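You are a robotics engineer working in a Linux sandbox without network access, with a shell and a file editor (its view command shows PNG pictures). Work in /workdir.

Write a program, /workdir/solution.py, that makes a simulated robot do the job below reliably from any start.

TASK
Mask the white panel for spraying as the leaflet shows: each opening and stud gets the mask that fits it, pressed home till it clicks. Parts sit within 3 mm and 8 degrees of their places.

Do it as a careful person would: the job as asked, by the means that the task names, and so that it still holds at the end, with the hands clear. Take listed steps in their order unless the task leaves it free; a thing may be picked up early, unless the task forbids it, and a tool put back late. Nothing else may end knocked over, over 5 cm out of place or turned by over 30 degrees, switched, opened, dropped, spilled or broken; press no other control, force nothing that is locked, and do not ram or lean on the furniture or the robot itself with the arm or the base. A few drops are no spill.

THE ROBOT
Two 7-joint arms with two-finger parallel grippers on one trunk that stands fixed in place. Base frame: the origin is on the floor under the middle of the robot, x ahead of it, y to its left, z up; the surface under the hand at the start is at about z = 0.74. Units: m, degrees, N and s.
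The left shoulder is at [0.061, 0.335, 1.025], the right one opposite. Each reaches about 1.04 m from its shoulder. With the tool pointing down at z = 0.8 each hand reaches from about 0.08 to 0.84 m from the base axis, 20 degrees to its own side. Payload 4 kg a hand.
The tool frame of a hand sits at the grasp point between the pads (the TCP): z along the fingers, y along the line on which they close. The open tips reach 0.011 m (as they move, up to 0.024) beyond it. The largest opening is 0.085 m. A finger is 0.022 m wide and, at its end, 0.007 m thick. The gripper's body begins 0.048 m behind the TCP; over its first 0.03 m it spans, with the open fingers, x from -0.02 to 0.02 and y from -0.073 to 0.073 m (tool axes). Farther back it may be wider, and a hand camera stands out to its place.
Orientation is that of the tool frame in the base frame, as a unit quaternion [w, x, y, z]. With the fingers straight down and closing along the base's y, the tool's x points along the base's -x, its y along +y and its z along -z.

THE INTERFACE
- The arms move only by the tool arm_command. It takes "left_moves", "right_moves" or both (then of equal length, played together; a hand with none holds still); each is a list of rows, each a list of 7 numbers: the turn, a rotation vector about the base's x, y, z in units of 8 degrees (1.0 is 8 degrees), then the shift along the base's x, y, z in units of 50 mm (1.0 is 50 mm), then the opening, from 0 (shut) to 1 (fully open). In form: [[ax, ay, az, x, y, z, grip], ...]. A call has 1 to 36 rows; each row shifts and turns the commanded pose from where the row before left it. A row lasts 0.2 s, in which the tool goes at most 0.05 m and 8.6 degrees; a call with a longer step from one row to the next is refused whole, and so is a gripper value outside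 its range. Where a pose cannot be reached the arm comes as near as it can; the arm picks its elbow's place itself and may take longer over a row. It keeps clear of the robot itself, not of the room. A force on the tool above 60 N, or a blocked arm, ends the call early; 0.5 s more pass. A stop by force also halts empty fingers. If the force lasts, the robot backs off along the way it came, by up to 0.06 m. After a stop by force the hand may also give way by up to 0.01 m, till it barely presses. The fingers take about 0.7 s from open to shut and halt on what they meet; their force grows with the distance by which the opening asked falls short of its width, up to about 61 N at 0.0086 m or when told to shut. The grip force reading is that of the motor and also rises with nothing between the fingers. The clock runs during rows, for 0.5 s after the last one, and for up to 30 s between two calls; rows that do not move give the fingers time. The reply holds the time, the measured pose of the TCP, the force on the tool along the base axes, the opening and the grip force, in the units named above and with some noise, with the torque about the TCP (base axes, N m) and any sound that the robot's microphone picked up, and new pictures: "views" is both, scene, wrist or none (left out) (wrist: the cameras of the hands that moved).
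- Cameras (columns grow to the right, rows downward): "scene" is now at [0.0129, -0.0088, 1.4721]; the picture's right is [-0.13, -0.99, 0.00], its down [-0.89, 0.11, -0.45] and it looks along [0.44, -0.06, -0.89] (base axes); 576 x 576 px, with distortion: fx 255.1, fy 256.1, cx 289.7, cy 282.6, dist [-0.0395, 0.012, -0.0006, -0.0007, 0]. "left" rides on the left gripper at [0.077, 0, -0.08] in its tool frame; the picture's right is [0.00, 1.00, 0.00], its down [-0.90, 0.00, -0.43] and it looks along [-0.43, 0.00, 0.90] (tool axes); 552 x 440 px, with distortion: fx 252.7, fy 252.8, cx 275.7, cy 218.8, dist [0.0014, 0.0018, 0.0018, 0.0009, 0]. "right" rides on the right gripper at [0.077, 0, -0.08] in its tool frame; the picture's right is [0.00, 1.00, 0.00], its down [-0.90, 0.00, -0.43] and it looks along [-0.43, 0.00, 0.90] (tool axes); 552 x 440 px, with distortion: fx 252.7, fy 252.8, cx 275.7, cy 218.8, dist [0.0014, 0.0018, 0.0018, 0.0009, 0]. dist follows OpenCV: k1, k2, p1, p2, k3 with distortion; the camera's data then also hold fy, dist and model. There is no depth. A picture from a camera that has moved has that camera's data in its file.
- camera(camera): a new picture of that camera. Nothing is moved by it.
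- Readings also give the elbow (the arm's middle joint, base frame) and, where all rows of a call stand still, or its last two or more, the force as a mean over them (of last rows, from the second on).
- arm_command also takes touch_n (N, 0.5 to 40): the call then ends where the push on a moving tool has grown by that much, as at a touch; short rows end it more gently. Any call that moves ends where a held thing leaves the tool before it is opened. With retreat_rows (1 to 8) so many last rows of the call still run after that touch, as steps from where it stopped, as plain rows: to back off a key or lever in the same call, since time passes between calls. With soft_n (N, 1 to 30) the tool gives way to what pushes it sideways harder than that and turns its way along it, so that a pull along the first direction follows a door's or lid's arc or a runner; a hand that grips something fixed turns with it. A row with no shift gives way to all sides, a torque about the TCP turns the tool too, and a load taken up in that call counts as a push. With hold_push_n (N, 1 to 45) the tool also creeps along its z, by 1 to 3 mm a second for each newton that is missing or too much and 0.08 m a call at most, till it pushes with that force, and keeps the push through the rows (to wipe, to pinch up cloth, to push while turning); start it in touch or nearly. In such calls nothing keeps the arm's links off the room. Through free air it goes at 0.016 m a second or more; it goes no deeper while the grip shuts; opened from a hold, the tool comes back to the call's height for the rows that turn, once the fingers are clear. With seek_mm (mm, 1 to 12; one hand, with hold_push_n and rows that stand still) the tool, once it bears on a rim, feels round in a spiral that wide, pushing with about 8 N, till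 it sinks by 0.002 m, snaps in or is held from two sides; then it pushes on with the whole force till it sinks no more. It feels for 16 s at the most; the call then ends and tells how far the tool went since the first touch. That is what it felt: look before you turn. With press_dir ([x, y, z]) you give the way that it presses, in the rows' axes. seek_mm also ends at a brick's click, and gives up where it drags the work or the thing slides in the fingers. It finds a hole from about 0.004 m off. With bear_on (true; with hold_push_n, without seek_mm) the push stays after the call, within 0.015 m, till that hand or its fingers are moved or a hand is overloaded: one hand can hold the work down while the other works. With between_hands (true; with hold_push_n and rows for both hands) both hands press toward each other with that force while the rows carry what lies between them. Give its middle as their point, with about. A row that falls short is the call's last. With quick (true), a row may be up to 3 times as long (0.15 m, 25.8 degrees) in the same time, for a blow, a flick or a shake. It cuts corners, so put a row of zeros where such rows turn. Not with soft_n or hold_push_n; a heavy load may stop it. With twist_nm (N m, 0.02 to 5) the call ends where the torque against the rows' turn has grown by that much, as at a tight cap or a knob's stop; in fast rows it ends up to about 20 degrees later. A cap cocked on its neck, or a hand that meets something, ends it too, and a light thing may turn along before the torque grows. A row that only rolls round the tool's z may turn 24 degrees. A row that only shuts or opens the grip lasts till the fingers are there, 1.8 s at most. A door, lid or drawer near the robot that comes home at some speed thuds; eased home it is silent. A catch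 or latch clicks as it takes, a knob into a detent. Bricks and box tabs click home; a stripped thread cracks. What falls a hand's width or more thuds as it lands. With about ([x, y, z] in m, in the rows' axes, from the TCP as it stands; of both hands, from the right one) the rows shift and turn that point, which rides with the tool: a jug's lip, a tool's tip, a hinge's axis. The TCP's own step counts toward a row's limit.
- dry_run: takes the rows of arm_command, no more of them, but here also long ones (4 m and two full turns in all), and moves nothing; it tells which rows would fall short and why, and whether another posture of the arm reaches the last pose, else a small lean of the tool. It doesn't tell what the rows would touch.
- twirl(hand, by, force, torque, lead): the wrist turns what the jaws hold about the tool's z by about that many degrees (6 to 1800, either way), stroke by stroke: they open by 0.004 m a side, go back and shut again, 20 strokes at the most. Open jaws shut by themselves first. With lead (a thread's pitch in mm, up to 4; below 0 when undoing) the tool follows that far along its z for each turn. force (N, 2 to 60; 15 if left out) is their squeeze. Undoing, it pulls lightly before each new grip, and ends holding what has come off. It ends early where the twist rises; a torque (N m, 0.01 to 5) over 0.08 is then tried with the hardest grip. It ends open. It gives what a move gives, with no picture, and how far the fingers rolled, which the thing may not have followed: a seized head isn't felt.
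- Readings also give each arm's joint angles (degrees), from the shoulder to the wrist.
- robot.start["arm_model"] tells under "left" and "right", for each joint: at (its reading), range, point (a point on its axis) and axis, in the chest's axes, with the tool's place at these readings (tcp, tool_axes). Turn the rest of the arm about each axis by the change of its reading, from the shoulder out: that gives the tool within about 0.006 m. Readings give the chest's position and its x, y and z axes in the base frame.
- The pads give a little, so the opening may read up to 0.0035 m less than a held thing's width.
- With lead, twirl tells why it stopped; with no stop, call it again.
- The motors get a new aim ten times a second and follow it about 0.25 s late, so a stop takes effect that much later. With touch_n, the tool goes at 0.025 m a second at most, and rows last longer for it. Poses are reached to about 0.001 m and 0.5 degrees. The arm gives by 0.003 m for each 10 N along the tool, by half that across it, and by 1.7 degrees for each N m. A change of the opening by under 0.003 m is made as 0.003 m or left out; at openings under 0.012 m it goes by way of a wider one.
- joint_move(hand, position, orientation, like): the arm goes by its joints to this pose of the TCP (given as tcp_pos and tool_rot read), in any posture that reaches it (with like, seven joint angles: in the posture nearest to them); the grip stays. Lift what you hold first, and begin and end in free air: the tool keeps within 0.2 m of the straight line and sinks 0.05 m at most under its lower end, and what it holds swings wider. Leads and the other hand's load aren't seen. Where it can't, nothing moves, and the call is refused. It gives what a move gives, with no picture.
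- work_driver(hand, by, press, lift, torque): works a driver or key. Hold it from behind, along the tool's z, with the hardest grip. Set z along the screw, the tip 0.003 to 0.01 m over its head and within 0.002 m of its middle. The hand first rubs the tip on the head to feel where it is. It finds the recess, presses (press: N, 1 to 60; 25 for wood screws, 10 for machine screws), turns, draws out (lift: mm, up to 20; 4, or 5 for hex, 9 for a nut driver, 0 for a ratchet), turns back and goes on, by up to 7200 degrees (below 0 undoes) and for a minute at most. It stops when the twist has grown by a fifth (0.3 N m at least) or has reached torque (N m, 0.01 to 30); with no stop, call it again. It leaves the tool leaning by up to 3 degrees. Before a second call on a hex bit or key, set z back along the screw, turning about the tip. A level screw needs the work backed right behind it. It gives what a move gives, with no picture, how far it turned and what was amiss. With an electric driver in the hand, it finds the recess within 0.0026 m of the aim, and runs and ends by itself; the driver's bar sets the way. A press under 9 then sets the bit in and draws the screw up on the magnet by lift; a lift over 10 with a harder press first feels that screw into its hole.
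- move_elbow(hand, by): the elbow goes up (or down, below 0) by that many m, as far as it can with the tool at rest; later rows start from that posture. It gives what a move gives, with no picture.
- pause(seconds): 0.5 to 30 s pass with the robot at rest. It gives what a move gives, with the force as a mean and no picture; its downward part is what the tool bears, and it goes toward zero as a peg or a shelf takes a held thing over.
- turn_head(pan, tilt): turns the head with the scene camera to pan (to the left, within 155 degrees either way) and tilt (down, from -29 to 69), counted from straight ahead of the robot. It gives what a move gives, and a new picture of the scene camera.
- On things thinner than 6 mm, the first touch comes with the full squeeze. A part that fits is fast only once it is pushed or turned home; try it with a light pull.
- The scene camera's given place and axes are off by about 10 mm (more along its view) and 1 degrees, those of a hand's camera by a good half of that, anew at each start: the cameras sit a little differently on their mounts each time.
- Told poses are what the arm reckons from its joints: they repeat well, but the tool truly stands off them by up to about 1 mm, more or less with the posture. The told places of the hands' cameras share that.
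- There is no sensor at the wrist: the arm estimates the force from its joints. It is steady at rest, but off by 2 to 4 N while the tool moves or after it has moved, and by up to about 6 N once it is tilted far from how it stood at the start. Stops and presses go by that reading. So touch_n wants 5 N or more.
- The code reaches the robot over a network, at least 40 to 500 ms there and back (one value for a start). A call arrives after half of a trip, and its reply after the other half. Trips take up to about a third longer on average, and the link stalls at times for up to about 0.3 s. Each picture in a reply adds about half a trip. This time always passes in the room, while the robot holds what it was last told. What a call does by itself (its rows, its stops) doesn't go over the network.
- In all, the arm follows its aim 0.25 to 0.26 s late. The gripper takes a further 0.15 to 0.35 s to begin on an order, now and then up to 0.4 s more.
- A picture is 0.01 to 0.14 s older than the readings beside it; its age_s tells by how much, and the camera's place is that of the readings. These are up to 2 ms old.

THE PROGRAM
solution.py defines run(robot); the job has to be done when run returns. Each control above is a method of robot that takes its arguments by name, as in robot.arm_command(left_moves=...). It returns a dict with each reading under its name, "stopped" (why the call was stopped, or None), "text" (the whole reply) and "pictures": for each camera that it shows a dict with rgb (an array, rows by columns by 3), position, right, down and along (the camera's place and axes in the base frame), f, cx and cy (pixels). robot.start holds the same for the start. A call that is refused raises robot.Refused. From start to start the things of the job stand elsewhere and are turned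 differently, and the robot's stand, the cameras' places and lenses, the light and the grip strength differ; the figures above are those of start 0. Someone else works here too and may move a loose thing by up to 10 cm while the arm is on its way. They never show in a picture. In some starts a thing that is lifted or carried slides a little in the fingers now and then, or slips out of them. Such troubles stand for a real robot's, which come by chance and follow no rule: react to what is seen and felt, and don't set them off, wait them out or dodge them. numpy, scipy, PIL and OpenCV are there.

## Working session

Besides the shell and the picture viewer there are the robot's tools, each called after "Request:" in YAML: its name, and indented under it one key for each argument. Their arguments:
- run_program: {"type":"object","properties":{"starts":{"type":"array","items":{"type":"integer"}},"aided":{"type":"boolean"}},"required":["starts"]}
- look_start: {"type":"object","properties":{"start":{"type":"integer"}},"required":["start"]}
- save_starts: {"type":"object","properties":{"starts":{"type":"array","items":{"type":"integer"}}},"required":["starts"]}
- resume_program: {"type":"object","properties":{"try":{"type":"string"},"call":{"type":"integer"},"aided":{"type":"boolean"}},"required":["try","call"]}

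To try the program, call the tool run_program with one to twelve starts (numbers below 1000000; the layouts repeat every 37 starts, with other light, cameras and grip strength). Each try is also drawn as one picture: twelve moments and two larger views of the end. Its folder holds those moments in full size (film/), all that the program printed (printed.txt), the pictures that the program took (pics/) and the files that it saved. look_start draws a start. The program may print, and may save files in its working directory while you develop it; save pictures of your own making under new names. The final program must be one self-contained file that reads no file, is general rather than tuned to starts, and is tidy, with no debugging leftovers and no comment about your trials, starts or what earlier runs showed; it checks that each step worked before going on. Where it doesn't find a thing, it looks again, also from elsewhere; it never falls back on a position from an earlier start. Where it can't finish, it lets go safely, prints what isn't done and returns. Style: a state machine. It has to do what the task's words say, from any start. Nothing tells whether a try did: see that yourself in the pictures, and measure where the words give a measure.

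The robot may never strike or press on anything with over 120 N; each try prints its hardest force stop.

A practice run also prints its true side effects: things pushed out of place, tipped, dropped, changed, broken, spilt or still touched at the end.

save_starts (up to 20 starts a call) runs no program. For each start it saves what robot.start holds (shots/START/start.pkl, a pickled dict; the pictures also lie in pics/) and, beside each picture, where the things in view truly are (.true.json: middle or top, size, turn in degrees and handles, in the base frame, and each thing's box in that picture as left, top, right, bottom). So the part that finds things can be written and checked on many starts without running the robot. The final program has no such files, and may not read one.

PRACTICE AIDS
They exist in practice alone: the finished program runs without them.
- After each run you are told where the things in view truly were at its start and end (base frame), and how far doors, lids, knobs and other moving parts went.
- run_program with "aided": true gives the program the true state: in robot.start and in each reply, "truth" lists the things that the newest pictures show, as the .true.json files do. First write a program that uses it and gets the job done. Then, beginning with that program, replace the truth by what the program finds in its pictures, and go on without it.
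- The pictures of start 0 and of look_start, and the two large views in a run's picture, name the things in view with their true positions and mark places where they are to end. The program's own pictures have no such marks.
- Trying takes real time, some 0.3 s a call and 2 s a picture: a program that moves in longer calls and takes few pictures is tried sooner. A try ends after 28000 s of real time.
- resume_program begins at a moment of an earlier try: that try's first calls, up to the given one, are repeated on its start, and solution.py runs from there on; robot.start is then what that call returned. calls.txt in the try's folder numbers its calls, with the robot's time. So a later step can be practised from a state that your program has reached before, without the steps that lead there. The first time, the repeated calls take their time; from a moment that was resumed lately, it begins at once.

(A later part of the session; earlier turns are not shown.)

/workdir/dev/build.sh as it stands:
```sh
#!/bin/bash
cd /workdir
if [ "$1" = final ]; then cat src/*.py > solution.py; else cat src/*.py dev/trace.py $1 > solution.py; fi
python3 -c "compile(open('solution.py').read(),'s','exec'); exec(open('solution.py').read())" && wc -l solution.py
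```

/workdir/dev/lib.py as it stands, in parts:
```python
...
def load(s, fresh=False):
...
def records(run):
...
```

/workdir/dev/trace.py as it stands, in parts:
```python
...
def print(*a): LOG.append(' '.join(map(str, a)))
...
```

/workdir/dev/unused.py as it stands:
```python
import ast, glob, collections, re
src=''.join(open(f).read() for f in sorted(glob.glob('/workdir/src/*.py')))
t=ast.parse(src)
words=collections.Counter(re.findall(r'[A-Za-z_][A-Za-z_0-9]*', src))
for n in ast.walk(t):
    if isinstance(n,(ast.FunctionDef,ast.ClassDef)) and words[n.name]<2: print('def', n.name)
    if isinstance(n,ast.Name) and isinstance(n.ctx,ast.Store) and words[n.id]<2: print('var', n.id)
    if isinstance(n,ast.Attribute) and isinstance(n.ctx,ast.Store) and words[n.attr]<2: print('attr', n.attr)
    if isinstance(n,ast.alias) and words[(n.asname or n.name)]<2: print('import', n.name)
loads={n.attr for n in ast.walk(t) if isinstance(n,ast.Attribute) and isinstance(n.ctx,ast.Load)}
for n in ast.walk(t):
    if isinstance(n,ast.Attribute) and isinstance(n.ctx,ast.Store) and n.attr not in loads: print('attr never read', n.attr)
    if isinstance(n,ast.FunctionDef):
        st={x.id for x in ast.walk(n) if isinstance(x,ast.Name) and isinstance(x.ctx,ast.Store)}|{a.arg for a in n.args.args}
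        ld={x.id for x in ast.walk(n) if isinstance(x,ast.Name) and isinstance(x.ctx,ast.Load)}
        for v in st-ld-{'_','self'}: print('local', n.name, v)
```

Request:
run_program:
  starts: [79,52,56,45,50,44]
  aided: true

```text
start 79: the program ran to its end; ended at 1034 s after 529 calls; force stops 0; side effects: none; picture: runs/036_start79/film.png
truly, at the start (base frame, m): window mask middle [0.486, 0.332, 0.755], turned 39.0 degrees; slot mask middle [0.403, 0.102, 0.748], turned 110.0 degrees; slot mask middle [0.713, 0.323, 0.748], turned 171.0 degrees; large masking plug middle [0.434, -0.267, 0.757], turned -130.0 degrees; medium masking plug middle [0.481, 0.052, 0.749], turned -57.0 degrees; medium masking plug middle [0.427, -0.102, 0.749], turned 30.0 degrees; masking cap middle [0.612, -0.148, 0.746], turned -81.0 degrees; masking cap middle [0.455, -0.021, 0.746], turned 180.0 degrees; masking cap middle [0.537, -0.158, 0.746], turned 0.0 degrees; small masking plug middle [0.479, 0.11, 0.747], turned 121.0 degrees; small masking plug middle [0.483, -0.032, 0.747], turned 137.0 degrees; small masking plug middle [0.387, 0.197, 0.747], turned -133.0 degrees; small masking plug middle [0.666, 0.206, 0.747], turned 52.0 degrees; sample cover middle [0.485, 0.46, 0.755], turned 0.0 degrees; leaflet middle [0.784, 0.0, 0.873], turned -90.0 degrees
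truly, at the end (base frame, m): window mask middle [0.611, 0.03, 0.79], turned 90.0 degrees; slot mask middle [0.575, -0.082, 0.79], turned -90.0 degrees; slot mask middle [0.575, 0.082, 0.79], turned -90.0 degrees; large masking plug middle [0.611, -0.044, 0.79], turned -147.0 degrees; medium masking plug middle [0.539, 0.052, 0.79], turned -133.0 degrees; medium masking plug middle [0.545, 0.012, 0.79], turned 17.0 degrees; masking cap middle [0.529, -0.024, 0.794], turned 81.0 degrees; masking cap middle [0.567, -0.038, 0.794], turned 128.0 degrees; masking cap middle [0.529, -0.058, 0.794], turned 171.0 degrees; small masking plug middle [0.527, 0.094, 0.79], turned 124.0 degrees; small masking plug middle [0.527, -0.094, 0.79], turned 137.0 degrees; small masking plug middle [0.623, -0.094, 0.79], turned 135.0 degrees; small masking plug middle [0.623, 0.094, 0.79], turned -136.0 degrees; sample cover middle [0.485, 0.46, 0.755], turned 0.0 degrees; retaining ring middle [0.49, -0.41, 0.748], turned 90.0 degrees; air cap middle [0.49, -0.49, 0.758], turned -90.0 degrees
truly, parts that move: brown mailer right inner wall turns from 90 (shut) to 0 (open) degrees: 0 at the start, 0 to 0 on the way, 0 at the end; brown mailer right wall top turns from 90 (shut) to 0 (open) degrees: 0 at the start, 0 to 0 on the way, 0 at the end
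END calls 529 sim 1034 real 919 seated 13

start 52: the program ran to its end; ended at 1305 s after 584 calls; force stops 0; side effects: none; picture: runs/036_start52/film.png
truly, at the start (base frame, m): window mask middle [0.818, 0.174, 0.755], turned 68.0 degrees; slot mask middle [0.536, 0.016, 0.748], turned 98.0 degrees; slot mask middle [0.619, 0.197, 0.751], turned -165.0 degrees; large masking plug middle [0.724, -0.427, 0.757], turned -35.0 degrees; medium masking plug middle [0.77, -0.042, 0.749], turned -25.0 degrees; medium masking plug middle [0.614, -0.254, 0.749], turned -4.0 degrees; masking cap middle [0.552, -0.169, 0.746], turned -88.0 degrees; masking cap middle [0.485, -0.294, 0.746], turned -70.0 degrees; masking cap middle [0.489, -0.24, 0.746], turned -175.0 degrees; small masking plug middle [0.505, 0.118, 0.747], turned -88.0 degrees; small masking plug middle [0.587, -0.099, 0.747], turned 97.0 degrees; small masking plug middle [0.485, -0.11, 0.747], turned 62.0 degrees; small masking plug middle [0.515, 0.23, 0.747], turned -91.0 degrees; retaining ring middle [0.59, -0.51, 0.748], turned 90.0 degrees; sample cover middle [0.585, 0.36, 0.755], turned 0.0 degrees; clogged nozzle middle [0.7, -0.537, 0.762], turned 90.0 degrees
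truly, at the end (base frame, m): window mask middle [0.711, -0.07, 0.79], turned 90.0 degrees; slot mask middle [0.675, -0.182, 0.79], turned -90.0 degrees; slot mask middle [0.675, -0.018, 0.79], turned 91.0 degrees; large masking plug middle [0.711, -0.144, 0.79], turned -6.0 degrees; medium masking plug middle [0.639, -0.048, 0.79], turned 165.0 degrees; medium masking plug middle [0.645, -0.088, 0.79], turned 138.0 degrees; masking cap middle [0.629, -0.158, 0.794], turned 23.0 degrees; masking cap middle [0.667, -0.138, 0.794], turned 171.0 degrees; masking cap middle [0.629, -0.124, 0.794], turned 173.0 degrees; small masking plug middle [0.627, -0.194, 0.79], turned 149.0 degrees; small masking plug middle [0.723, -0.006, 0.79], turned -150.0 degrees; small masking plug middle [0.723, -0.194, 0.79], turned -133.0 degrees; small masking plug middle [0.627, -0.006, 0.79], turned 149.0 degrees; brown mailer right inner wall middle [0.465, 0.444, 0.741], turned to 0.0 degrees (shut 90.0, open 0.0); brown mailer right wall top middle [0.465, 0.475, 0.741], turned to 0.0 degrees (shut 90.0, open 0.0); brown mailer right front ear middle [0.378, 0.514, 0.741], turned to -0.0 degrees (shut 90.0, open 0.0)
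truly, parts that move: brown mailer right inner wall turns from 90 (shut) to 0 (open) degrees: 0 at the start, 0 to 0 on the way, 0 at the end; brown mailer right wall top turns from 90 (shut) to 0 (open) degrees: 0 at the start, 0 to 0 on the way, 0 at the end; brown mailer right back ear turns from 90 (shut) to 0 (open) degrees: 0 at the start, 0 to 0 on the way, 0 at the end; brown mailer right outer wall turns from 90 (shut) to 0 (open) degrees: -0 at the start, -0 to -0 on the way, -0 at the end; brown mailer right front ear turns from 90 (shut) to 0 (open) degrees: -0 at the start, -0 to -0 on the way, -0 at the end
END calls 584 sim 1305 real 1070 seated 13

start 56: the program ran to its end; ended at 957 s after 510 calls; force stops 0; side effects: none; picture: runs/036_start56/film.png
truly, at the start (base frame, m): window mask middle [0.62, 0.175, 0.762], turned -90.0 degrees; slot mask middle [0.416, 0.259, 0.748], turned 94.0 degrees; slot mask middle [0.663, 0.235, 0.748], turned 25.0 degrees; large masking plug middle [0.709, -0.292, 0.757], turned 3.0 degrees; medium masking plug middle [0.54, -0.341, 0.749], turned 4.0 degrees; medium masking plug middle [0.403, -0.029, 0.749], turned 78.0 degrees; masking cap middle [0.416, -0.331, 0.746], turned 111.0 degrees; masking cap middle [0.68, 0.038, 0.746], turned -172.0 degrees; masking cap middle [0.396, -0.122, 0.746], turned 18.0 degrees; small masking plug middle [0.52, 0.249, 0.747], turned 40.0 degrees; small masking plug middle [0.397, 0.203, 0.747], turned 102.0 degrees; small masking plug middle [0.459, 0.107, 0.747], turned -33.0 degrees; small masking plug middle [0.399, 0.078, 0.747], turned -33.0 degrees; sample cover middle [0.485, 0.41, 0.755], turned 0.0 degrees; retaining ring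 middle [0.49, -0.46, 0.748], turned 90.0 degrees
truly, at the end (base frame, m): window mask middle [0.611, -0.02, 0.79], turned -90.0 degrees; slot mask middle [0.575, 0.032, 0.79], turned -90.0 degrees; slot mask middle [0.575, -0.132, 0.79], turned -90.0 degrees; large masking plug middle [0.611, -0.094, 0.79], turned -98.0 degrees; medium masking plug middle [0.539, 0.002, 0.79], turned -147.0 degrees; medium masking plug middle [0.545, -0.038, 0.79], turned 14.0 degrees; masking cap middle [0.529, -0.074, 0.794], turned -164.0 degrees; masking cap middle [0.529, -0.108, 0.794], turned 97.0 degrees; masking cap middle [0.567, -0.088, 0.794], turned -141.0 degrees; small masking plug middle [0.527, -0.144, 0.79], turned -97.0 degrees; small masking plug middle [0.623, -0.144, 0.79], turned 148.0 degrees; small masking plug middle [0.527, 0.044, 0.79], turned -138.0 degrees; small masking plug middle [0.623, 0.044, 0.79], turned -25.0 degrees; sample cover middle [0.485, 0.41, 0.755], turned 0.0 degrees; retaining ring middle [0.49, -0.46, 0.748], turned 90.0 degrees; brown mailer right inner wall middle [0.365, 0.493, 0.741], turned to 0.0 degrees (shut 90.0, open 0.0)
truly, parts that move: brown mailer right inner wall turns from 90 (shut) to 0 (open) degrees: 0 at the start, 0 to 0 on the way, 0 at the end; brown mailer right wall top turns from 90 (shut) to 0 (open) degrees: 0 at the start, 0 to 0 on the way, 0 at the end; brown mailer right outer wall turns from 90 (shut) to 0 (open) degrees: -0 at the start, -0 to -0 on the way, -0 at the end
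END calls 510 sim 957 real 827 seated 13

start 45: the program ran to its end; ended at 1061 s after 560 calls; force stops 0; side effects: none; picture: runs/036_start45/film.png
truly, at the start (base frame, m): window mask middle [0.771, 0.307, 0.755], turned -112.0 degrees; slot mask middle [0.486, 0.066, 0.748], turned -157.0 degrees; slot mask middle [0.644, 0.303, 0.748], turned 63.0 degrees; large masking plug middle [0.657, -0.294, 0.758], turned -9.0 degrees; medium masking plug middle [0.451, -0.035, 0.749], turned -31.0 degrees; medium masking plug middle [0.487, -0.303, 0.749], turned 157.0 degrees; masking cap middle [0.505, -0.086, 0.746], turned 4.0 degrees; masking cap middle [0.509, -0.016, 0.746], turned 175.0 degrees; masking cap middle [0.515, -0.197, 0.76], turned -169.0 degrees; small masking plug middle [0.44, 0.173, 0.747], turned -171.0 degrees; small masking plug middle [0.67, 0.204, 0.753], turned 72.0 degrees; small masking plug middle [0.656, 0.14, 0.747], turned 76.0 degrees; small masking plug middle [0.599, 0.158, 0.747], turned -12.0 degrees; sample cover middle [0.535, 0.46, 0.755], turned 0.0 degrees; retaining ring middle [0.54, -0.41, 0.748], turned 90.0 degrees
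truly, at the end (base frame, m): window mask middle [0.661, 0.03, 0.79], turned 90.0 degrees; slot mask middle [0.625, -0.082, 0.79], turned -91.0 degrees; slot mask middle [0.625, 0.082, 0.79], turned 90.0 degrees; large masking plug middle [0.661, -0.044, 0.79], turned 47.0 degrees; medium masking plug middle [0.595, 0.012, 0.79], turned -41.0 degrees; medium masking plug middle [0.589, 0.052, 0.79], turned 114.0 degrees; masking cap middle [0.579, -0.024, 0.794], turned -140.0 degrees; masking cap middle [0.617, -0.038, 0.794], turned 171.0 degrees; small masking plug middle [0.673, -0.094, 0.79], turned 159.0 degrees; small masking plug middle [0.577, 0.094, 0.79], turned 61.0 degrees; small masking plug middle [0.673, 0.094, 0.79], turned -162.0 degrees; small masking plug middle [0.577, -0.094, 0.79], turned 137.0 degrees; sample cover middle [0.535, 0.46, 0.755], turned 0.0 degrees; retaining ring middle [0.54, -0.41, 0.748], turned 90.0 degrees; brown mailer right inner wall middle [0.415, 0.543, 0.741], turned to 0.0 degrees (shut 90.0, open 0.0); air cap middle [0.54, -0.49, 0.758], turned -90.0 degrees
truly, parts that move: brown mailer right inner wall turns from 90 (shut) to 0 (open) degrees: 0 at the start, 0 to 0 on the way, 0 at the end; brown mailer right wall top turns from 90 (shut) to 0 (open) degrees: 0 at the start, 0 to 0 on the way, 0 at the end
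END calls 560 sim 1061 real 922 seated 13

start 50: the program ran to its end; ended at 1065 s after 578 calls; force stops 0; side effects: none; picture: runs/036_start50/film.png
truly, at the start (base frame, m): window mask middle [0.412, 0.062, 0.755], turned 92.0 degrees; slot mask middle [0.663, 0.275, 0.748], turned 49.0 degrees; slot mask middle [0.51, 0.29, 0.748], turned 161.0 degrees; large masking plug middle [0.417, -0.148, 0.757], turned 131.0 degrees; medium masking plug middle [0.482, -0.046, 0.749], turned 143.0 degrees; medium masking plug middle [0.737, -0.24, 0.749], turned -3.0 degrees; masking cap middle [0.476, -0.13, 0.746], turned 75.0 degrees; masking cap middle [0.706, -0.324, 0.746], turned -17.0 degrees; masking cap middle [0.509, -0.356, 0.746], turned -118.0 degrees; small masking plug middle [0.477, 0.032, 0.747], turned -152.0 degrees; small masking plug middle [0.397, -0.079, 0.747], turned -99.0 degrees; small masking plug middle [0.412, 0.141, 0.747], turned 151.0 degrees; small masking plug middle [0.478, 0.106, 0.747], turned -15.0 degrees; sample cover middle [0.485, 0.41, 0.755], turned 0.0 degrees; retaining ring middle [0.49, -0.46, 0.748], turned 90.0 degrees; leaflet middle [0.784, 0.018, 0.873], turned -88.0 degrees
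truly, at the end (base frame, m): window mask middle [0.611, -0.02, 0.79], turned 90.0 degrees; slot mask middle [0.575, -0.132, 0.79], turned -91.0 degrees; slot mask middle [0.575, 0.032, 0.79], turned -91.0 degrees; large masking plug middle [0.611, -0.094, 0.79], turned -49.0 degrees; medium masking plug middle [0.539, 0.002, 0.79], turned -162.0 degrees; medium masking plug middle [0.545, -0.038, 0.79], turned -139.0 degrees; masking cap middle [0.529, -0.074, 0.794], turned 9.0 degrees; masking cap middle [0.567, -0.088, 0.794], turned 39.0 degrees; masking cap middle [0.529, -0.108, 0.794], turned 8.0 degrees; small masking plug middle [0.527, 0.044, 0.79], turned -138.0 degrees; small masking plug middle [0.623, 0.044, 0.79], turned -139.0 degrees; small masking plug middle [0.623, -0.144, 0.79], turned 153.0 degrees; small masking plug middle [0.527, -0.144, 0.79], turned -163.0 degrees; sample cover middle [0.485, 0.41, 0.755], turned 0.0 degrees; retaining ring middle [0.49, -0.46, 0.748], turned 90.0 degrees; brown mailer right inner wall middle [0.365, 0.493, 0.741], turned to 0.0 degrees (shut 90.0, open 0.0)
truly, parts that move: brown mailer right inner wall turns from 90 (shut) to 0 (open) degrees: 0 at the start, 0 to 0 on the way, 0 at the end; brown mailer right wall top turns from 90 (shut) to 0 (open) degrees: 0 at the start, 0 to 0 on the way, 0 at the end
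END calls 577 sim 1065 real 932 seated 13

start 44: the program ran to its end; ended at 1179 s after 548 calls; force stops 0; side effects: none; picture: runs/036_start44/film.png
truly, at the start (base frame, m): window mask middle [0.722, 0.318, 0.755], turned 78.0 degrees; slot mask middle [0.659, 0.302, 0.748], turned 51.0 degrees; slot mask middle [0.707, 0.156, 0.748], turned 20.0 degrees; large masking plug middle [0.465, 0.019, 0.757], turned -179.0 degrees; medium masking plug middle [0.537, -0.031, 0.749], turned 115.0 degrees; medium masking plug middle [0.465, -0.144, 0.749], turned -106.0 degrees; masking cap middle [0.61, -0.317, 0.746], turned 106.0 degrees; masking cap middle [0.435, -0.235, 0.746], turned -167.0 degrees; small masking plug middle [0.525, 0.027, 0.747], turned -160.0 degrees; small masking plug middle [0.479, 0.243, 0.747], turned 17.0 degrees; small masking plug middle [0.593, 0.332, 0.747], turned 97.0 degrees; small masking plug middle [0.433, 0.242, 0.747], turned 124.0 degrees; sample cover middle [0.535, 0.46, 0.755], turned 0.0 degrees; brown mailer right inner wall middle [0.415, 0.543, 0.741], turned to 0.0 degrees (shut 90.0, open 0.0); retaining ring middle [0.54, -0.41, 0.748], turned 90.0 degrees; brown mailer right wall top middle [0.415, 0.575, 0.741], turned to 0.0 degrees (shut 90.0, open 0.0)
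truly, at the end (base frame, m): window mask middle [0.661, 0.03, 0.79], turned 90.0 degrees; slot mask middle [0.625, 0.082, 0.79], turned 90.0 degrees; slot mask middle [0.625, -0.082, 0.79], turned -90.0 degrees; large masking plug middle [0.661, -0.044, 0.79], turned -72.0 degrees; medium masking plug middle [0.589, 0.052, 0.79], turned -135.0 degrees; medium masking plug middle [0.595, 0.012, 0.79], turned -164.0 degrees; masking cap middle [0.617, -0.038, 0.794], turned -39.0 degrees; masking cap middle [0.579, -0.058, 0.794], turned 50.0 degrees; masking cap middle [0.579, -0.024, 0.794], turned -128.0 degrees; small masking plug middle [0.673, 0.094, 0.79], turned -163.0 degrees; small masking plug middle [0.673, -0.094, 0.79], turned 148.0 degrees; small masking plug middle [0.577, 0.094, 0.79], turned 156.0 degrees; small masking plug middle [0.577, -0.094, 0.79], turned 162.0 degrees; sample cover middle [0.535, 0.46, 0.755], turned 0.0 degrees; retaining ring middle [0.54, -0.41, 0.748], turned 90.0 degrees; brown mailer right inner wall middle [0.415, 0.543, 0.741], turned to 0.0 degrees (shut 90.0, open 0.0)
truly, parts that move: brown mailer right inner wall turns from 90 (shut) to 0 (open) degrees: 0 at the start, 0 to 0 on the way, 0 at the end; brown mailer right wall top turns from 90 (shut) to 0 (open) degrees: 0 at the start, 0 to 0 on the way, 0 at the end; brown mailer right outer wall turns from 90 (shut) to 0 (open) degrees: -0 at the start, -0 to -0 on the way, -0 at the end
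END calls 548 sim 1179 real 974 seated 13
```

```bash
cd /workdir && python3 dev/odd.py 036 2>&1 | cut -c1-230 | head -90; cat > /tmp/a.py <<'E'
import sys,pickle
R=pickle.load(open('runs/036_start45/records.pkl','rb'))
for r in R[-6:]:
    print(r['state'],[(o['centre']) for o in r['truth'] if o['name']=='masking cap'])
E
python3 /tmp/a.py
```

```text
== 036_start44 END calls 548 sim 1179 real 974 seated 13
[0 0s] LOCATE 
    found b0.93 p0.89 p0.92 g0.93 b0.88 b0.90 y0.87 y0.90 y0.86 r0.83 r0.84 r0.87 r0.83 panel [625.6   0.1]
[159 349s] PICK blue [-160 -144   10] tilt 100 right cost 1.3 lean 10 pitch 90 w 21 gap 4.0 
    UNFLIP left [ 62. -16.  69. 123.   2.  -2.  14.]
    JOINT_MOVE left
[201 449s] PICK blue [-87 -32  10] tilt 100 left cost 1.8 lean 12 pitch 103 w 35 gap 4.0 MOVE 
    UNFLIP right [ 46.  -9.  60. 123. -39.  -7.  46.]
    JOINT_MOVE right
[328 723s] SET_DOWN left open 9.6 pitch 86
    stopped: stopped in row 6 (left hand): the held thing left the tool; the commanded pose is now the measured one
     heard: thud
set down: stopped in row 6 (left hand): the held thing left the tool; the commanded pose is now the measured one
[329 725s] RECOVER left open 6.0 pitch 86
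[331 728s] SURVEY 
    found y0.86 r0.84 r0.84 r0.87 r0.84 panel [625.6   0.1]
[440 948s] HAND_OVER left open 13.7 pitch 90
[538 1146s] INSPECT 
    text: right hand out of reach, approached as far as the arm can: row 3 (row 3: the arm would meet the other arm; short by 0.018 m and 0.0 degrees)
    UNFLIP right [ 67. -20.  70. 123. -72. -20.  84.]
    JOINT_MOVE right
forces 22 34 22 34 34 34 34 22 22 22 22 22 22 | moves 6
== 036_start45 END calls 560 sim 1061 real 922 seated 13
[0 0s] LOCATE 
    found b0.93 p0.90 p0.90 g0.95 b0.89 b0.88 y0.89 y0.88 y0.86 r0.84 r0.86 r0.82 r0.82 panel [625.7  -0.2]
[148 286s] PICK blue [-174  -35   10] tilt 100 left cost 1.3 lean 10 pitch 90 w 21 gap 4.0 
    UNFLIP left [ 62. -16.  69. 123.   5.  -2.  11.]
    JOINT_MOVE left
[165 334s] HAND_OVER left open 19.6 pitch 91
[243 470s] SEAT right open 10.1 pitch 0
    text: left hand out of reach, approached as far as the arm can: row 14 (row 14: the arm would meet the robot's body; short by 0.007 m and 2.0 degrees)
[281 551s] SEAT left open 9.5 pitch 0
    press 8:12.8[-0.1,-0.4] 7(-2,1) o12.9 | 8:1.5[0.9,0.6] 3(-1,-0) o12.9 | 22:0.0[0.4,0.4] 22(-4,1) o12.3* | 3:0.0[0.6,0.4] 2(-2,-2) o12.3*
[323 626s] HAND_OVER left open 9.5 pitch 90
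hand over: the cap doesn't show between the fingers
[327 636s] RECOVER left open 9.5 pitch 90
[329 638s] HAND_OVER left open 9.5 pitch 90
hand over: the cap doesn't show between the fingers
[332 640s] RECOVER left open 9.5 pitch 90
[337 644s] HAND_OVER left open 9.2 pitch 141
[537 1004s] SEAT left open 11.5 pitch 0
    text: right hand out of reach, approached as far as the arm can: row 34 (row 34: the arm would meet the other arm; short by 0.006 m and 4.0 degrees)
forces 34 34 34 22 22 22 22 22 22 22 22 22 22 | moves 6
== 036_start50 END calls 577 sim 1065 real 932 seated 13
[0 0s] LOCATE 
    found b0.92 p0.89 p0.90 g0.93 b0.88 b0.89 y0.90 y0.89 y0.86 r0.85 r0.85 r0.88 r0.86 panel [574.9 -50.2]
[42 70s] PICK purple [ 88 325   8] tilt 96 left cost 1.7 lean 4 pitch 100 w 31 gap 4.0 
    stopped: stopped in row 6 (left hand): the held thing left the tool; the commanded pose is now the measured one
pick: the slot mask slipped as it was lifted
[50 86s] RECOVER left open 0.0 pitch 100
[52 88s] SURVEY 
    found p0.89 p0.89 g0.94 b0.88 b0.89 y0.90 y0.88 y0.85 r0.86 r0.86 r0.88 r0.85 panel [574.9 -50.2]
[111 195s] HAND_OVER left open 29.6 pitch 100
    UNFLIP left [ 76.  16. 116. 123. 160. -65. -90.]
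[126 232s] SEAT right open 11.7 pitch 0
    UNFLIP left [ 17.  -4.  36. 122. 136. -84. -58.]
    JOINT_MOVE left
[279 533s] SEAT left open 9.6 pitch 0
    press 8:12.3[0.7,0.6] 8(-3,2) o9.6 | 8:13.1[-0.2,-1.4] 7(-3,2) o12.7 | 8:1.4[-0.1,1.0] 3(1,-2) o12.7 | 22:0.3[0.1,0.7] 22(0,-1) o12.7* | 3:0.3[0.3,0.6] 3(1,-1) o12.5*
[355 668s] HAND_OVER right open 9.1 pitch 90
    stopped: stopped in row 15 (right hand): the held thing left the tool; the commanded pose is now the measured one
hand over: stopped in row 15 (right hand): the held thing left the tool; the commanded pose is now the measured one
[356 672s] RECOVER right open 5.2 pitch 90
[358 674s] SURVEY 
    found y0.88 r0.85 r0.85 r0.87 r0.85 panel [574.9 -50.2]
[396 735s] SEAT left open 9.6 pitch 0
seat: the cap doesn't show between the fingers
[400 749s] RECOVER left open 9.6 pitch 0
forces 22 22 34 34 22 22 22 22 22 22 22 22 22 | moves 5
== 036_start52 END calls 584 sim 1305 real 1070 seated 13
[0 0s] LOCATE 
    found b0.94 p0.89 p0.90 g0.92 b0.88 b0.85 y0.88 y0.89 y0.90 r0.86 r0.85 r0.85 r0.89 panel [675.4 -99.4]
[28 57s] SEAT left open 30.4 pitch 20
    stopped: stopped in row 9 (left hand): it sank and bears again, or is held from two sides; the commanded pose is now the measured one
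    press 8:4.0[0.6,0.8] 8(-4,4) o32.0 | S8:0.9[-1.5,1.6] 2(1,-1) o32.0 | 22:0.1[-1.3,1.6] 23(-2,1) o32.0 | 34:-1.1[-1.7,2.3] 36(-4,4) o32.0* | 3:-1.0[-1.3,2.2] 3(3,-1) o32.0*
[78 170s] PICK purple [-56 296  12] tilt 115 left cost 5.9 lean 45 pitch 70 w 31 gap 2.5 
    UNFLIP left [ 73. -26.  70. 123.  74.  -5.  -3.]
    JOINT_MOVE left
[222 500s] SEAT right open 11.7 pitch 1
[244 549s] HAND_OVER right open 10.1 pitch 91
[305 687s] SEAT right open 9.4 pitch 0
    press 8:12.6[-0.4,-0.4] 7(-2,-2) o9.4 | 8:8.2[0.6,0.2] 1(-1,-1) o12.5 | 22:-0.3[0.8,0.1] 21(-1,-2) o12.5* | 3:-0.2[0.9,0.3] 1(4,0) o12.5*
[380 847s] SEAT left open 11.7 pitch 0
    stopped: stopped in row 36 (left hand): the held thing left the tool; the commanded pose is now the measured one
seat: stopped in row 36 (left hand): the held thing left the tool; the commanded pose is now the measured one
[381 856s] RECOVER left open 0.0 pitch 0
    UNFLIP right [ 46.  -9.  60. 123. -38.  -6.  44.]
    JOINT_MOVE right
[389 891s] SURVEY 
    found r0.86 r0.86 r0.89 r0.85 panel [675.4 -99.4]
seat [[0.579, -0.024, 0.794], [0.617, -0.038, 0.794], [0.579, -0.058, 0.794]]
pick [[0.579, -0.024, 0.794], [0.617, -0.038, 0.794], [0.579, -0.058, 0.794]]
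pick [[0.579, -0.024, 0.794], [0.617, -0.038, 0.794], [0.579, -0.058, 0.794]]
hand_over [[0.579, -0.024, 0.794], [0.617, -0.038, 0.794], [0.579, -0.058, 0.794]]
seat [[0.579, -0.024, 0.794], [0.617, -0.038, 0.794], [0.579, -0.058, 0.794]]
inspect [[0.579, -0.024, 0.794], [0.617, -0.038, 0.794], [0.579, -0.058, 0.794]]
```

```bash
cd /workdir && dev/build.sh final && grep -n -i "trace\|truth\|pickle\|open(\|imwrite\|debug\|Dev\b" solution.py; grep -n "print(" solution.py; awk 'length>120' solution.py | wc -l; python3 dev/unused.py 2>&1 | tail -3; grep -n "#" solution.py | cut -c1-150; cp solution.py dev/final_v1.py
```

```text
2146 solution.py
489:class Trace:
524:        trace = Trace(view, image, panel, marks, reach, list(solids) + view.grippers)
527:            return np.concatenate([soften(trace.errors(base @ nudge(x), panel), 0.15 * reach) / 0.5, x / slack])
530:    errors = trace.errors(view.camera, panel)
532:    J = np.column_stack([trace.errors(view.camera @ nudge(1e-5 * e), panel) - errors for e in np.eye(6)])[agree] / 1e-5
545:def trace_pads(views, reach):
548:    return Trace(views[0], image, views[0].tool, PAD_MARKS, reach, dimmest=0)
562:        for trace in pads:
563:            out.append(soften(trace.errors(trace.view.told @ mounts[trace.view.hand], trace.view.tool), 1))
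585:        pads = [trace_pads([view for view in views if view.hand is hand], pad_reach) for hand in hands if pad_reach]
1793:                print('%s: %s' % (state.name.lower().replace('_', ' '), trouble))
1800:                print('not done: %d x %s' % (len(self.bench.free_places(kind)), kind.name))
0
def inspect
def give_up
def finish
18:# ---------------------------------------------------------------- rigid motions
137:# ---------------------------------------------------------------- grippers and arms
322:# ---------------------------------------------------------------- cameras
324:# Colours relative to the panel's white, with the least and the most light that each may get.
414:# ---------------------------------------------------------------- landmarks: the panel, the racks, the pads
599:# ---------------------------------------------------------------- the masks
698:# ---------------------------------------------------------------- fitting a mask to its silhouettes
951:# ---------------------------------------------------------------- the bench and what lies on it
953:# In mm from the middle of the panel's foot: plate, panel, clamps, racks, rack pegs, the neighbour's nozzle stand.
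1175:# ---------------------------------------------------------------- commanding the arms
1292:        # An arm that bears down gives way outwards, so it is sent a little inwards.
1408:# ---------------------------------------------------------------- planning: grips, seatings, meetings, viewpoints
1414:# The gap between a pad and the mask, the gap between a finger and other things (both in mm), and their cost.
1744:# ---------------------------------------------------------------- the job
1746:# Looks at the bench: the target (x, y) and the eye (x, y, z) from the panel's foot, and the hand's yaw.
1747:# They are given for the left hand and mirrored for the right one.
1810:    # -- looking
1899:    # -- getting a mask
1967:            # The full squeeze can shoot a mask out of a shallow pinch.
2036:    # -- putting it in
2105:    # -- mishaps and the end
```

Request:
run_program:
  starts: [20,21,22,23,24,25]

```text
start 20: the program ran to its end; ended at 1225 s after 563 calls; force stops 0; side effects: none; picture: runs/037_start20/film.png
truly, at the start (base frame, m): window mask middle [0.56, 0.29, 0.755], turned 81.0 degrees; slot mask middle [0.439, 0.037, 0.748], turned 151.0 degrees; slot mask middle [0.445, 0.108, 0.748], turned -112.0 degrees; large masking plug middle [0.472, -0.167, 0.757], turned 61.0 degrees; medium masking plug middle [0.736, -0.377, 0.749], turned 89.0 degrees; medium masking plug middle [0.456, -0.272, 0.749], turned -65.0 degrees; masking cap middle [0.537, -0.284, 0.76], turned 111.0 degrees; masking cap middle [0.444, -0.072, 0.746], turned -103.0 degrees; masking cap middle [0.562, -0.393, 0.746], turned 131.0 degrees; small masking plug middle [0.578, 0.11, 0.747], turned -173.0 degrees; small masking plug middle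 [0.537, 0.029, 0.747], turned -125.0 degrees; small masking plug middle [0.511, -0.034, 0.747], turned -54.0 degrees; small masking plug middle [0.656, 0.283, 0.747], turned -174.0 degrees; leaflet middle [0.824, -0.052, 0.873], turned -90.0 degrees; retaining ring middle [0.54, -0.46, 0.748], turned 90.0 degrees; sample cover middle [0.535, 0.41, 0.755], turned 0.0 degrees
truly, at the end (base frame, m): window mask middle [0.661, -0.02, 0.79], turned 90.0 degrees; slot mask middle [0.625, -0.132, 0.79], turned -90.0 degrees; slot mask middle [0.625, 0.032, 0.79], turned -90.0 degrees; large masking plug middle [0.661, -0.094, 0.79], turned 36.0 degrees; medium masking plug middle [0.595, -0.038, 0.79], turned -138.0 degrees; medium masking plug middle [0.589, 0.002, 0.79], turned -155.0 degrees; masking cap middle [0.617, -0.088, 0.794], turned 172.0 degrees; masking cap middle [0.579, -0.108, 0.794], turned -133.0 degrees; masking cap middle [0.579, -0.074, 0.794], turned -156.0 degrees; small masking plug middle [0.577, -0.144, 0.79], turned 138.0 degrees; small masking plug middle [0.673, 0.044, 0.79], turned -163.0 degrees; small masking plug middle [0.577, 0.044, 0.79], turned -115.0 degrees; small masking plug middle [0.673, -0.144, 0.79], turned 60.0 degrees; brown mailer right inner wall middle [0.415, 0.493, 0.741], turned to 0.0 degrees (shut 90.0, open 0.0); sample cover middle [0.535, 0.41, 0.755], turned 0.0 degrees; brown mailer right wall top middle [0.415, 0.525, 0.741], turned to 0.0 degrees (shut 90.0, open 0.0)
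truly, parts that move: brown mailer right inner wall turns from 90 (shut) to 0 (open) degrees: 0 at the start, 0 to 0 on the way, 0 at the end; brown mailer right wall top turns from 90 (shut) to 0 (open) degrees: 0 at the start, 0 to 0 on the way, 0 at the end
seat: the window mask doesn't show at its place

start 21: the program ran to its end; ended at 1104 s after 523 calls; force stops 0; side effects: none; picture: runs/037_start21/film.png
truly, at the start (base frame, m): window mask middle [0.402, 0.296, 0.755], turned 53.0 degrees; slot mask middle [0.421, 0.084, 0.748], turned 69.0 degrees; slot mask middle [0.65, 0.316, 0.748], turned 142.0 degrees; large masking plug middle [0.556, -0.365, 0.757], turned -129.0 degrees; medium masking plug middle [0.474, -0.325, 0.749], turned 80.0 degrees; medium masking plug middle [0.733, -0.233, 0.749], turned 151.0 degrees; masking cap middle [0.399, -0.267, 0.746], turned 73.0 degrees; masking cap middle [0.535, -0.125, 0.76], turned -62.0 degrees; masking cap middle [0.439, -0.058, 0.746], turned 97.0 degrees; small masking plug middle [0.558, 0.144, 0.747], turned -174.0 degrees; small masking plug middle [0.425, 0.138, 0.747], turned 138.0 degrees; small masking plug middle [0.733, 0.296, 0.747], turned -135.0 degrees; small masking plug middle [0.466, -0.131, 0.747], turned -11.0 degrees; retaining ring middle [0.49, -0.41, 0.748], turned 90.0 degrees; clogged nozzle middle [0.6, -0.437, 0.762], turned 90.0 degrees; air cap middle [0.49, -0.49, 0.758], turned -90.0 degrees
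truly, at the end (base frame, m): window mask middle [0.611, 0.03, 0.79], turned -90.0 degrees; slot mask middle [0.575, -0.082, 0.79], turned -91.0 degrees; slot mask middle [0.575, 0.082, 0.79], turned -91.0 degrees; large masking plug middle [0.611, -0.044, 0.79], turned -81.0 degrees; medium masking plug middle [0.545, 0.012, 0.79], turned 14.0 degrees; medium masking plug middle [0.539, 0.052, 0.79], turned 162.0 degrees; masking cap middle [0.567, -0.038, 0.794], turned 10.0 degrees; masking cap middle [0.529, -0.058, 0.794], turned 127.0 degrees; masking cap middle [0.529, -0.024, 0.794], turned 170.0 degrees; small masking plug middle [0.527, -0.094, 0.79], turned 162.0 degrees; small masking plug middle [0.623, -0.094, 0.79], turned 153.0 degrees; small masking plug middle [0.527, 0.094, 0.79], turned 143.0 degrees; small masking plug middle [0.623, 0.094, 0.79], turned -148.0 degrees; sample cover middle [0.485, 0.46, 0.755], turned 0.0 degrees; retaining ring middle [0.49, -0.41, 0.748], turned 90.0 degrees; air cap middle [0.49, -0.49, 0.758], turned -90.0 degrees
truly, parts that move: brown mailer right inner wall turns from 90 (shut) to 0 (open) degrees: 0 at the start, 0 to 0 on the way, 0 at the end; brown mailer right wall top turns from 90 (shut) to 0 (open) degrees: 0 at the start, 0 to 0 on the way, 0 at the end
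pick: the fingers missed the cap

start 22: the program ran to its end; ended at 1091 s after 579 calls; force stops 0; side effects: none; picture: runs/037_start22/film.png
truly, at the start (base frame, m): window mask middle [0.422, 0.283, 0.755], turned 103.0 degrees; slot mask middle [0.419, 0.123, 0.748], turned 142.0 degrees; slot mask middle [0.521, 0.272, 0.748], turned 75.0 degrees; large masking plug middle [0.446, -0.075, 0.757], turned 125.0 degrees; medium masking plug middle [0.566, -0.199, 0.749], turned 167.0 degrees; medium masking plug middle [0.439, -0.331, 0.749], turned 134.0 degrees; masking cap middle [0.409, -0.38, 0.746], turned -49.0 degrees; masking cap middle [0.381, -0.063, 0.746], turned 63.0 degrees; masking cap middle [0.554, -0.316, 0.76], turned 30.0 degrees; small masking plug middle [0.395, 0.19, 0.747], turned 102.0 degrees; small masking plug middle [0.481, 0.005, 0.747], turned 10.0 degrees; small masking plug middle [0.657, 0.284, 0.747], turned 20.0 degrees; small masking plug middle [0.434, -0.13, 0.747], turned 22.0 degrees; sample cover middle [0.485, 0.41, 0.755], turned 0.0 degrees; leaflet middle [0.774, -0.016, 0.873], turned -91.0 degrees; brown mailer right inner wall middle [0.365, 0.493, 0.741], turned to 0.0 degrees (shut 90.0, open 0.0)
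truly, at the end (base frame, m): window mask middle [0.611, -0.02, 0.79], turned 90.0 degrees; slot mask middle [0.575, 0.032, 0.79], turned -90.0 degrees; slot mask middle [0.575, -0.132, 0.79], turned -90.0 degrees; large masking plug middle [0.611, -0.094, 0.79], turned -135.0 degrees; medium masking plug middle [0.545, -0.038, 0.79], turned 174.0 degrees; medium masking plug middle [0.539, 0.002, 0.79], turned -177.0 degrees; masking cap middle [0.529, -0.108, 0.794], turned 51.0 degrees; masking cap middle [0.567, -0.088, 0.794], turned 48.0 degrees; masking cap middle [0.529, -0.074, 0.794], turned 50.0 degrees; small masking plug middle [0.527, -0.144, 0.79], turned 149.0 degrees; small masking plug middle [0.527, 0.044, 0.79], turned -147.0 degrees; small masking plug middle [0.623, -0.144, 0.79], turned -82.0 degrees; small masking plug middle [0.623, 0.044, 0.79], turned 47.0 degrees; sample cover middle [0.485, 0.41, 0.755], turned 0.0 degrees; retaining ring middle [0.49, -0.46, 0.748], turned 90.0 degrees; brown mailer right inner wall middle [0.365, 0.493, 0.741], turned to 0.0 degrees (shut 90.0, open 0.0)
truly, parts that move: brown mailer right inner wall turns from 90 (shut) to 0 (open) degrees: 0 at the start, 0 to 0 on the way, 0 at the end; brown mailer right wall top turns from 90 (shut) to 0 (open) degrees: 0 at the start, 0 to 0 on the way, 0 at the end; brown mailer right outer wall turns from 90 (shut) to 0 (open) degrees: -0 at the start, -0 to -0 on the way, -0 at the end
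seat: the cap didn't go in
pick: the fingers missed the small plug

start 23: the program ran to its end; ended at 1597 s after 950 calls; force stops 0; side effects: none; picture: runs/037_start23/film.png
truly, at the start (base frame, m): window mask middle [0.474, 0.317, 0.755], turned 97.0 degrees; slot mask middle [0.45, 0.233, 0.748], turned 117.0 degrees; slot mask middle [0.464, 0.164, 0.748], turned -161.0 degrees; large masking plug middle [0.531, -0.04, 0.757], turned 176.0 degrees; medium masking plug middle [0.713, -0.278, 0.749], turned 18.0 degrees; medium masking plug middle [0.467, -0.31, 0.749], turned 152.0 degrees; masking cap middle [0.515, -0.341, 0.746], turned 139.0 degrees; masking cap middle [0.679, -0.332, 0.746], turned 13.0 degrees; masking cap middle [0.475, -0.167, 0.746], turned 77.0 degrees; small masking plug middle [0.76, 0.278, 0.747], turned -19.0 degrees; small masking plug middle [0.712, -0.084, 0.747], turned 95.0 degrees; small masking plug middle [0.675, 0.216, 0.75], turned 180.0 degrees; small masking plug middle [0.591, 0.144, 0.747], turned 164.0 degrees; sample cover middle [0.535, 0.46, 0.755], turned 0.0 degrees; brown mailer right inner wall middle [0.415, 0.543, 0.741], turned to 0.0 degrees (shut 90.0, open 0.0); brown mailer right wall top middle [0.415, 0.575, 0.741], turned to 0.0 degrees (shut 90.0, open 0.0)
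truly, at the end (base frame, m): window mask middle [0.661, 0.03, 0.79], turned -90.0 degrees; slot mask middle [0.625, -0.082, 0.79], turned -90.0 degrees; slot mask middle [0.625, 0.082, 0.79], turned -91.0 degrees; large masking plug middle [0.661, -0.044, 0.79], turned -48.0 degrees; medium masking plug middle [0.589, 0.052, 0.79], turned 137.0 degrees; medium masking plug middle [0.595, 0.012, 0.79], turned -148.0 degrees; masking cap middle [0.579, -0.058, 0.794], turned -129.0 degrees; masking cap middle [0.617, -0.038, 0.794], turned 11.0 degrees; masking cap middle [0.579, -0.024, 0.794], turned 52.0 degrees; small masking plug middle [0.673, -0.094, 0.79], turned -6.0 degrees; small masking plug middle [0.577, -0.094, 0.79], turned 164.0 degrees; small masking plug middle [0.676, 0.216, 0.75], turned 143.0 degrees; small masking plug middle [0.577, 0.094, 0.79], turned 134.0 degrees; sample cover middle [0.535, 0.46, 0.755], turned 0.0 degrees; retaining ring middle [0.54, -0.41, 0.748], turned 90.0 degrees; brown mailer right inner wall middle [0.415, 0.543, 0.741], turned to 0.0 degrees (shut 90.0, open 0.0)
truly, parts that move: brown mailer right inner wall turns from 90 (shut) to 0 (open) degrees: 0 at the start, 0 to 0 on the way, 0 at the end; brown mailer right wall top turns from 90 (shut) to 0 (open) degrees: 0 at the start, 0 to 0 on the way, 0 at the end; brown mailer right outer wall turns from 90 (shut) to 0 (open) degrees: -0 at the start, -0 to -0 on the way, -0 at the end
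seat: the slot mask didn't go in
seat: no clear way for the arms
choose: no room for the fingers round the small plug
choose: no room for the fingers round the small plug
choose: no room for the fingers round the small plug
choose: no room for the fingers round the small plug
choose: no room for the fingers round the small plug
choose: no room for the fingers round the small plug
choose: no room for the fingers round the small plug
pick: the fingers missed the small plug
choose: no room for the fingers round the small plug
choose: no room for the fingers round the small plug
choose: no room for the fingers round the small plug
choose: no room for the fingers round the small plug
choose: no room for the fingers round the small plug
pick: the fingers missed the small plug
choose: no room for the fingers round the small plug
choose: no room for the fingers round the small plug
choose: no room for the fingers round the small plug
choose: no room for the fingers round the small plug
choose: no room for the fingers round the small plug
choose: no room for the fingers round the small plug
pick: the fingers missed the small plug
not done: 1 x small plug

start 24: the program ran to its end; ended at 1242 s after 601 calls; force stops 0; side effects: none; picture: runs/037_start24/film.png
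truly, at the start (base frame, m): window mask middle [0.385, 0.104, 0.755], turned 53.0 degrees; slot mask middle [0.546, 0.354, 0.748], turned -2.0 degrees; slot mask middle [0.442, -0.001, 0.748], turned 35.0 degrees; large masking plug middle [0.45, -0.3, 0.757], turned 106.0 degrees; medium masking plug middle [0.502, -0.295, 0.749], turned 77.0 degrees; medium masking plug middle [0.471, 0.072, 0.749], turned 141.0 degrees; masking cap middle [0.53, -0.094, 0.746], turned -34.0 degrees; masking cap middle [0.444, -0.093, 0.746], turned 71.0 degrees; masking cap middle [0.449, -0.244, 0.746], turned 176.0 degrees; small masking plug middle [0.405, 0.337, 0.747], turned 56.0 degrees; small masking plug middle [0.401, 0.171, 0.747], turned 176.0 degrees; small masking plug middle [0.539, 0.202, 0.747], turned 166.0 degrees; small masking plug middle [0.465, 0.121, 0.747], turned 44.0 degrees; retaining ring middle [0.49, -0.36, 0.748], turned 90.0 degrees; clogged nozzle middle [0.6, -0.387, 0.762], turned 90.0 degrees; air cap middle [0.49, -0.44, 0.758], turned -90.0 degrees
truly, at the end (base frame, m): window mask middle [0.611, 0.08, 0.79], turned -90.0 degrees; slot mask middle [0.575, 0.132, 0.79], turned 91.0 degrees; slot mask middle [0.575, -0.032, 0.79], turned -89.0 degrees; large masking plug middle [0.611, 0.006, 0.79], turned 157.0 degrees; medium masking plug middle [0.545, 0.062, 0.79], turned 19.0 degrees; medium masking plug middle [0.539, 0.102, 0.79], turned 155.0 degrees; masking cap middle [0.529, -0.008, 0.794], turned 174.0 degrees; masking cap middle [0.567, 0.012, 0.794], turned 128.0 degrees; masking cap middle [0.529, 0.026, 0.794], turned -15.0 degrees; small masking plug middle [0.527, -0.044, 0.79], turned 153.0 degrees; small masking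 plug middle [0.527, 0.144, 0.79], turned 153.0 degrees; small masking plug middle [0.623, 0.144, 0.79], turned -162.0 degrees; small masking plug middle [0.623, -0.044, 0.79], turned 152.0 degrees; air cap middle [0.49, -0.44, 0.758], turned -90.0 degrees; retaining ring middle [0.49, -0.36, 0.748], turned 90.0 degrees; sample cover middle [0.485, 0.51, 0.755], turned 0.0 degrees
truly, parts that move: brown mailer right inner wall turns from 90 (shut) to 0 (open) degrees: 0 at the start, 0 to 0 on the way, 0 at the end; brown mailer right wall top turns from 90 (shut) to 0 (open) degrees: 0 at the start, 0 to 0 on the way, 0 at the end
pick: the fingers missed the slot mask
hand over: the cap slipped between the hands

start 25: the program ran to its end; ended at 1156 s after 584 calls; force stops 0; side effects: none; picture: runs/037_start25/film.png
truly, at the start (base frame, m): window mask middle [0.407, 0.116, 0.755], turned 2.0 degrees; slot mask middle [0.521, 0.379, 0.748], turned 87.0 degrees; slot mask middle [0.442, 0.185, 0.748], turned 107.0 degrees; large masking plug middle [0.447, -0.105, 0.758], turned -125.0 degrees; medium masking plug middle [0.727, -0.197, 0.749], turned 163.0 degrees; medium masking plug middle [0.458, -0.28, 0.749], turned -151.0 degrees; masking cap middle [0.404, -0.021, 0.746], turned 115.0 degrees; masking cap middle [0.484, 0.074, 0.746], turned 174.0 degrees; masking cap middle [0.406, -0.257, 0.746], turned 154.0 degrees; small masking plug middle [0.661, 0.174, 0.747], turned -100.0 degrees; small masking plug middle [0.386, 0.201, 0.747], turned 17.0 degrees; small masking plug middle [0.57, 0.381, 0.747], turned 42.0 degrees; small masking plug middle [0.641, 0.349, 0.747], turned -170.0 degrees; retaining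 ring middle [0.49, -0.36, 0.748], turned 90.0 degrees; sample cover middle [0.485, 0.51, 0.755], turned 0.0 degrees; clogged nozzle middle [0.6, -0.387, 0.762], turned 90.0 degrees
truly, at the end (base frame, m): window mask middle [0.611, 0.08, 0.79], turned -90.0 degrees; slot mask middle [0.575, -0.032, 0.79], turned -90.0 degrees; slot mask middle [0.575, 0.132, 0.79], turned 90.0 degrees; large masking plug middle [0.611, 0.006, 0.79], turned -72.0 degrees; medium masking plug middle [0.539, 0.102, 0.79], turned 137.0 degrees; medium masking plug middle [0.545, 0.062, 0.79], turned 147.0 degrees; masking cap middle [0.567, 0.012, 0.794], turned 130.0 degrees; masking cap middle [0.529, -0.008, 0.794], turned 172.0 degrees; masking cap middle [0.529, 0.026, 0.794], turned -145.0 degrees; small masking plug middle [0.623, 0.144, 0.79], turned -137.0 degrees; small masking plug middle [0.527, 0.144, 0.79], turned 146.0 degrees; small masking plug middle [0.623, -0.044, 0.79], turned 147.0 degrees; small masking plug middle [0.527, -0.044, 0.79], turned 163.0 degrees; air cap middle [0.49, -0.44, 0.758], turned -90.0 degrees; retaining ring middle [0.49, -0.36, 0.748], turned 90.0 degrees; sample cover middle [0.485, 0.51, 0.755], turned 0.0 degrees
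truly, parts that move: brown mailer right inner wall turns from 90 (shut) to 0 (open) degrees: 0 at the start, 0 to 0 on the way, 0 at the end; brown mailer right wall top turns from 90 (shut) to 0 (open) degrees: 0 at the start, 0 to 0 on the way, 0 at the end
pick: the slot mask slipped as it was lifted
seat: stopped in row 17 (left hand): the held thing left the tool; the commanded pose is now the measured one
```

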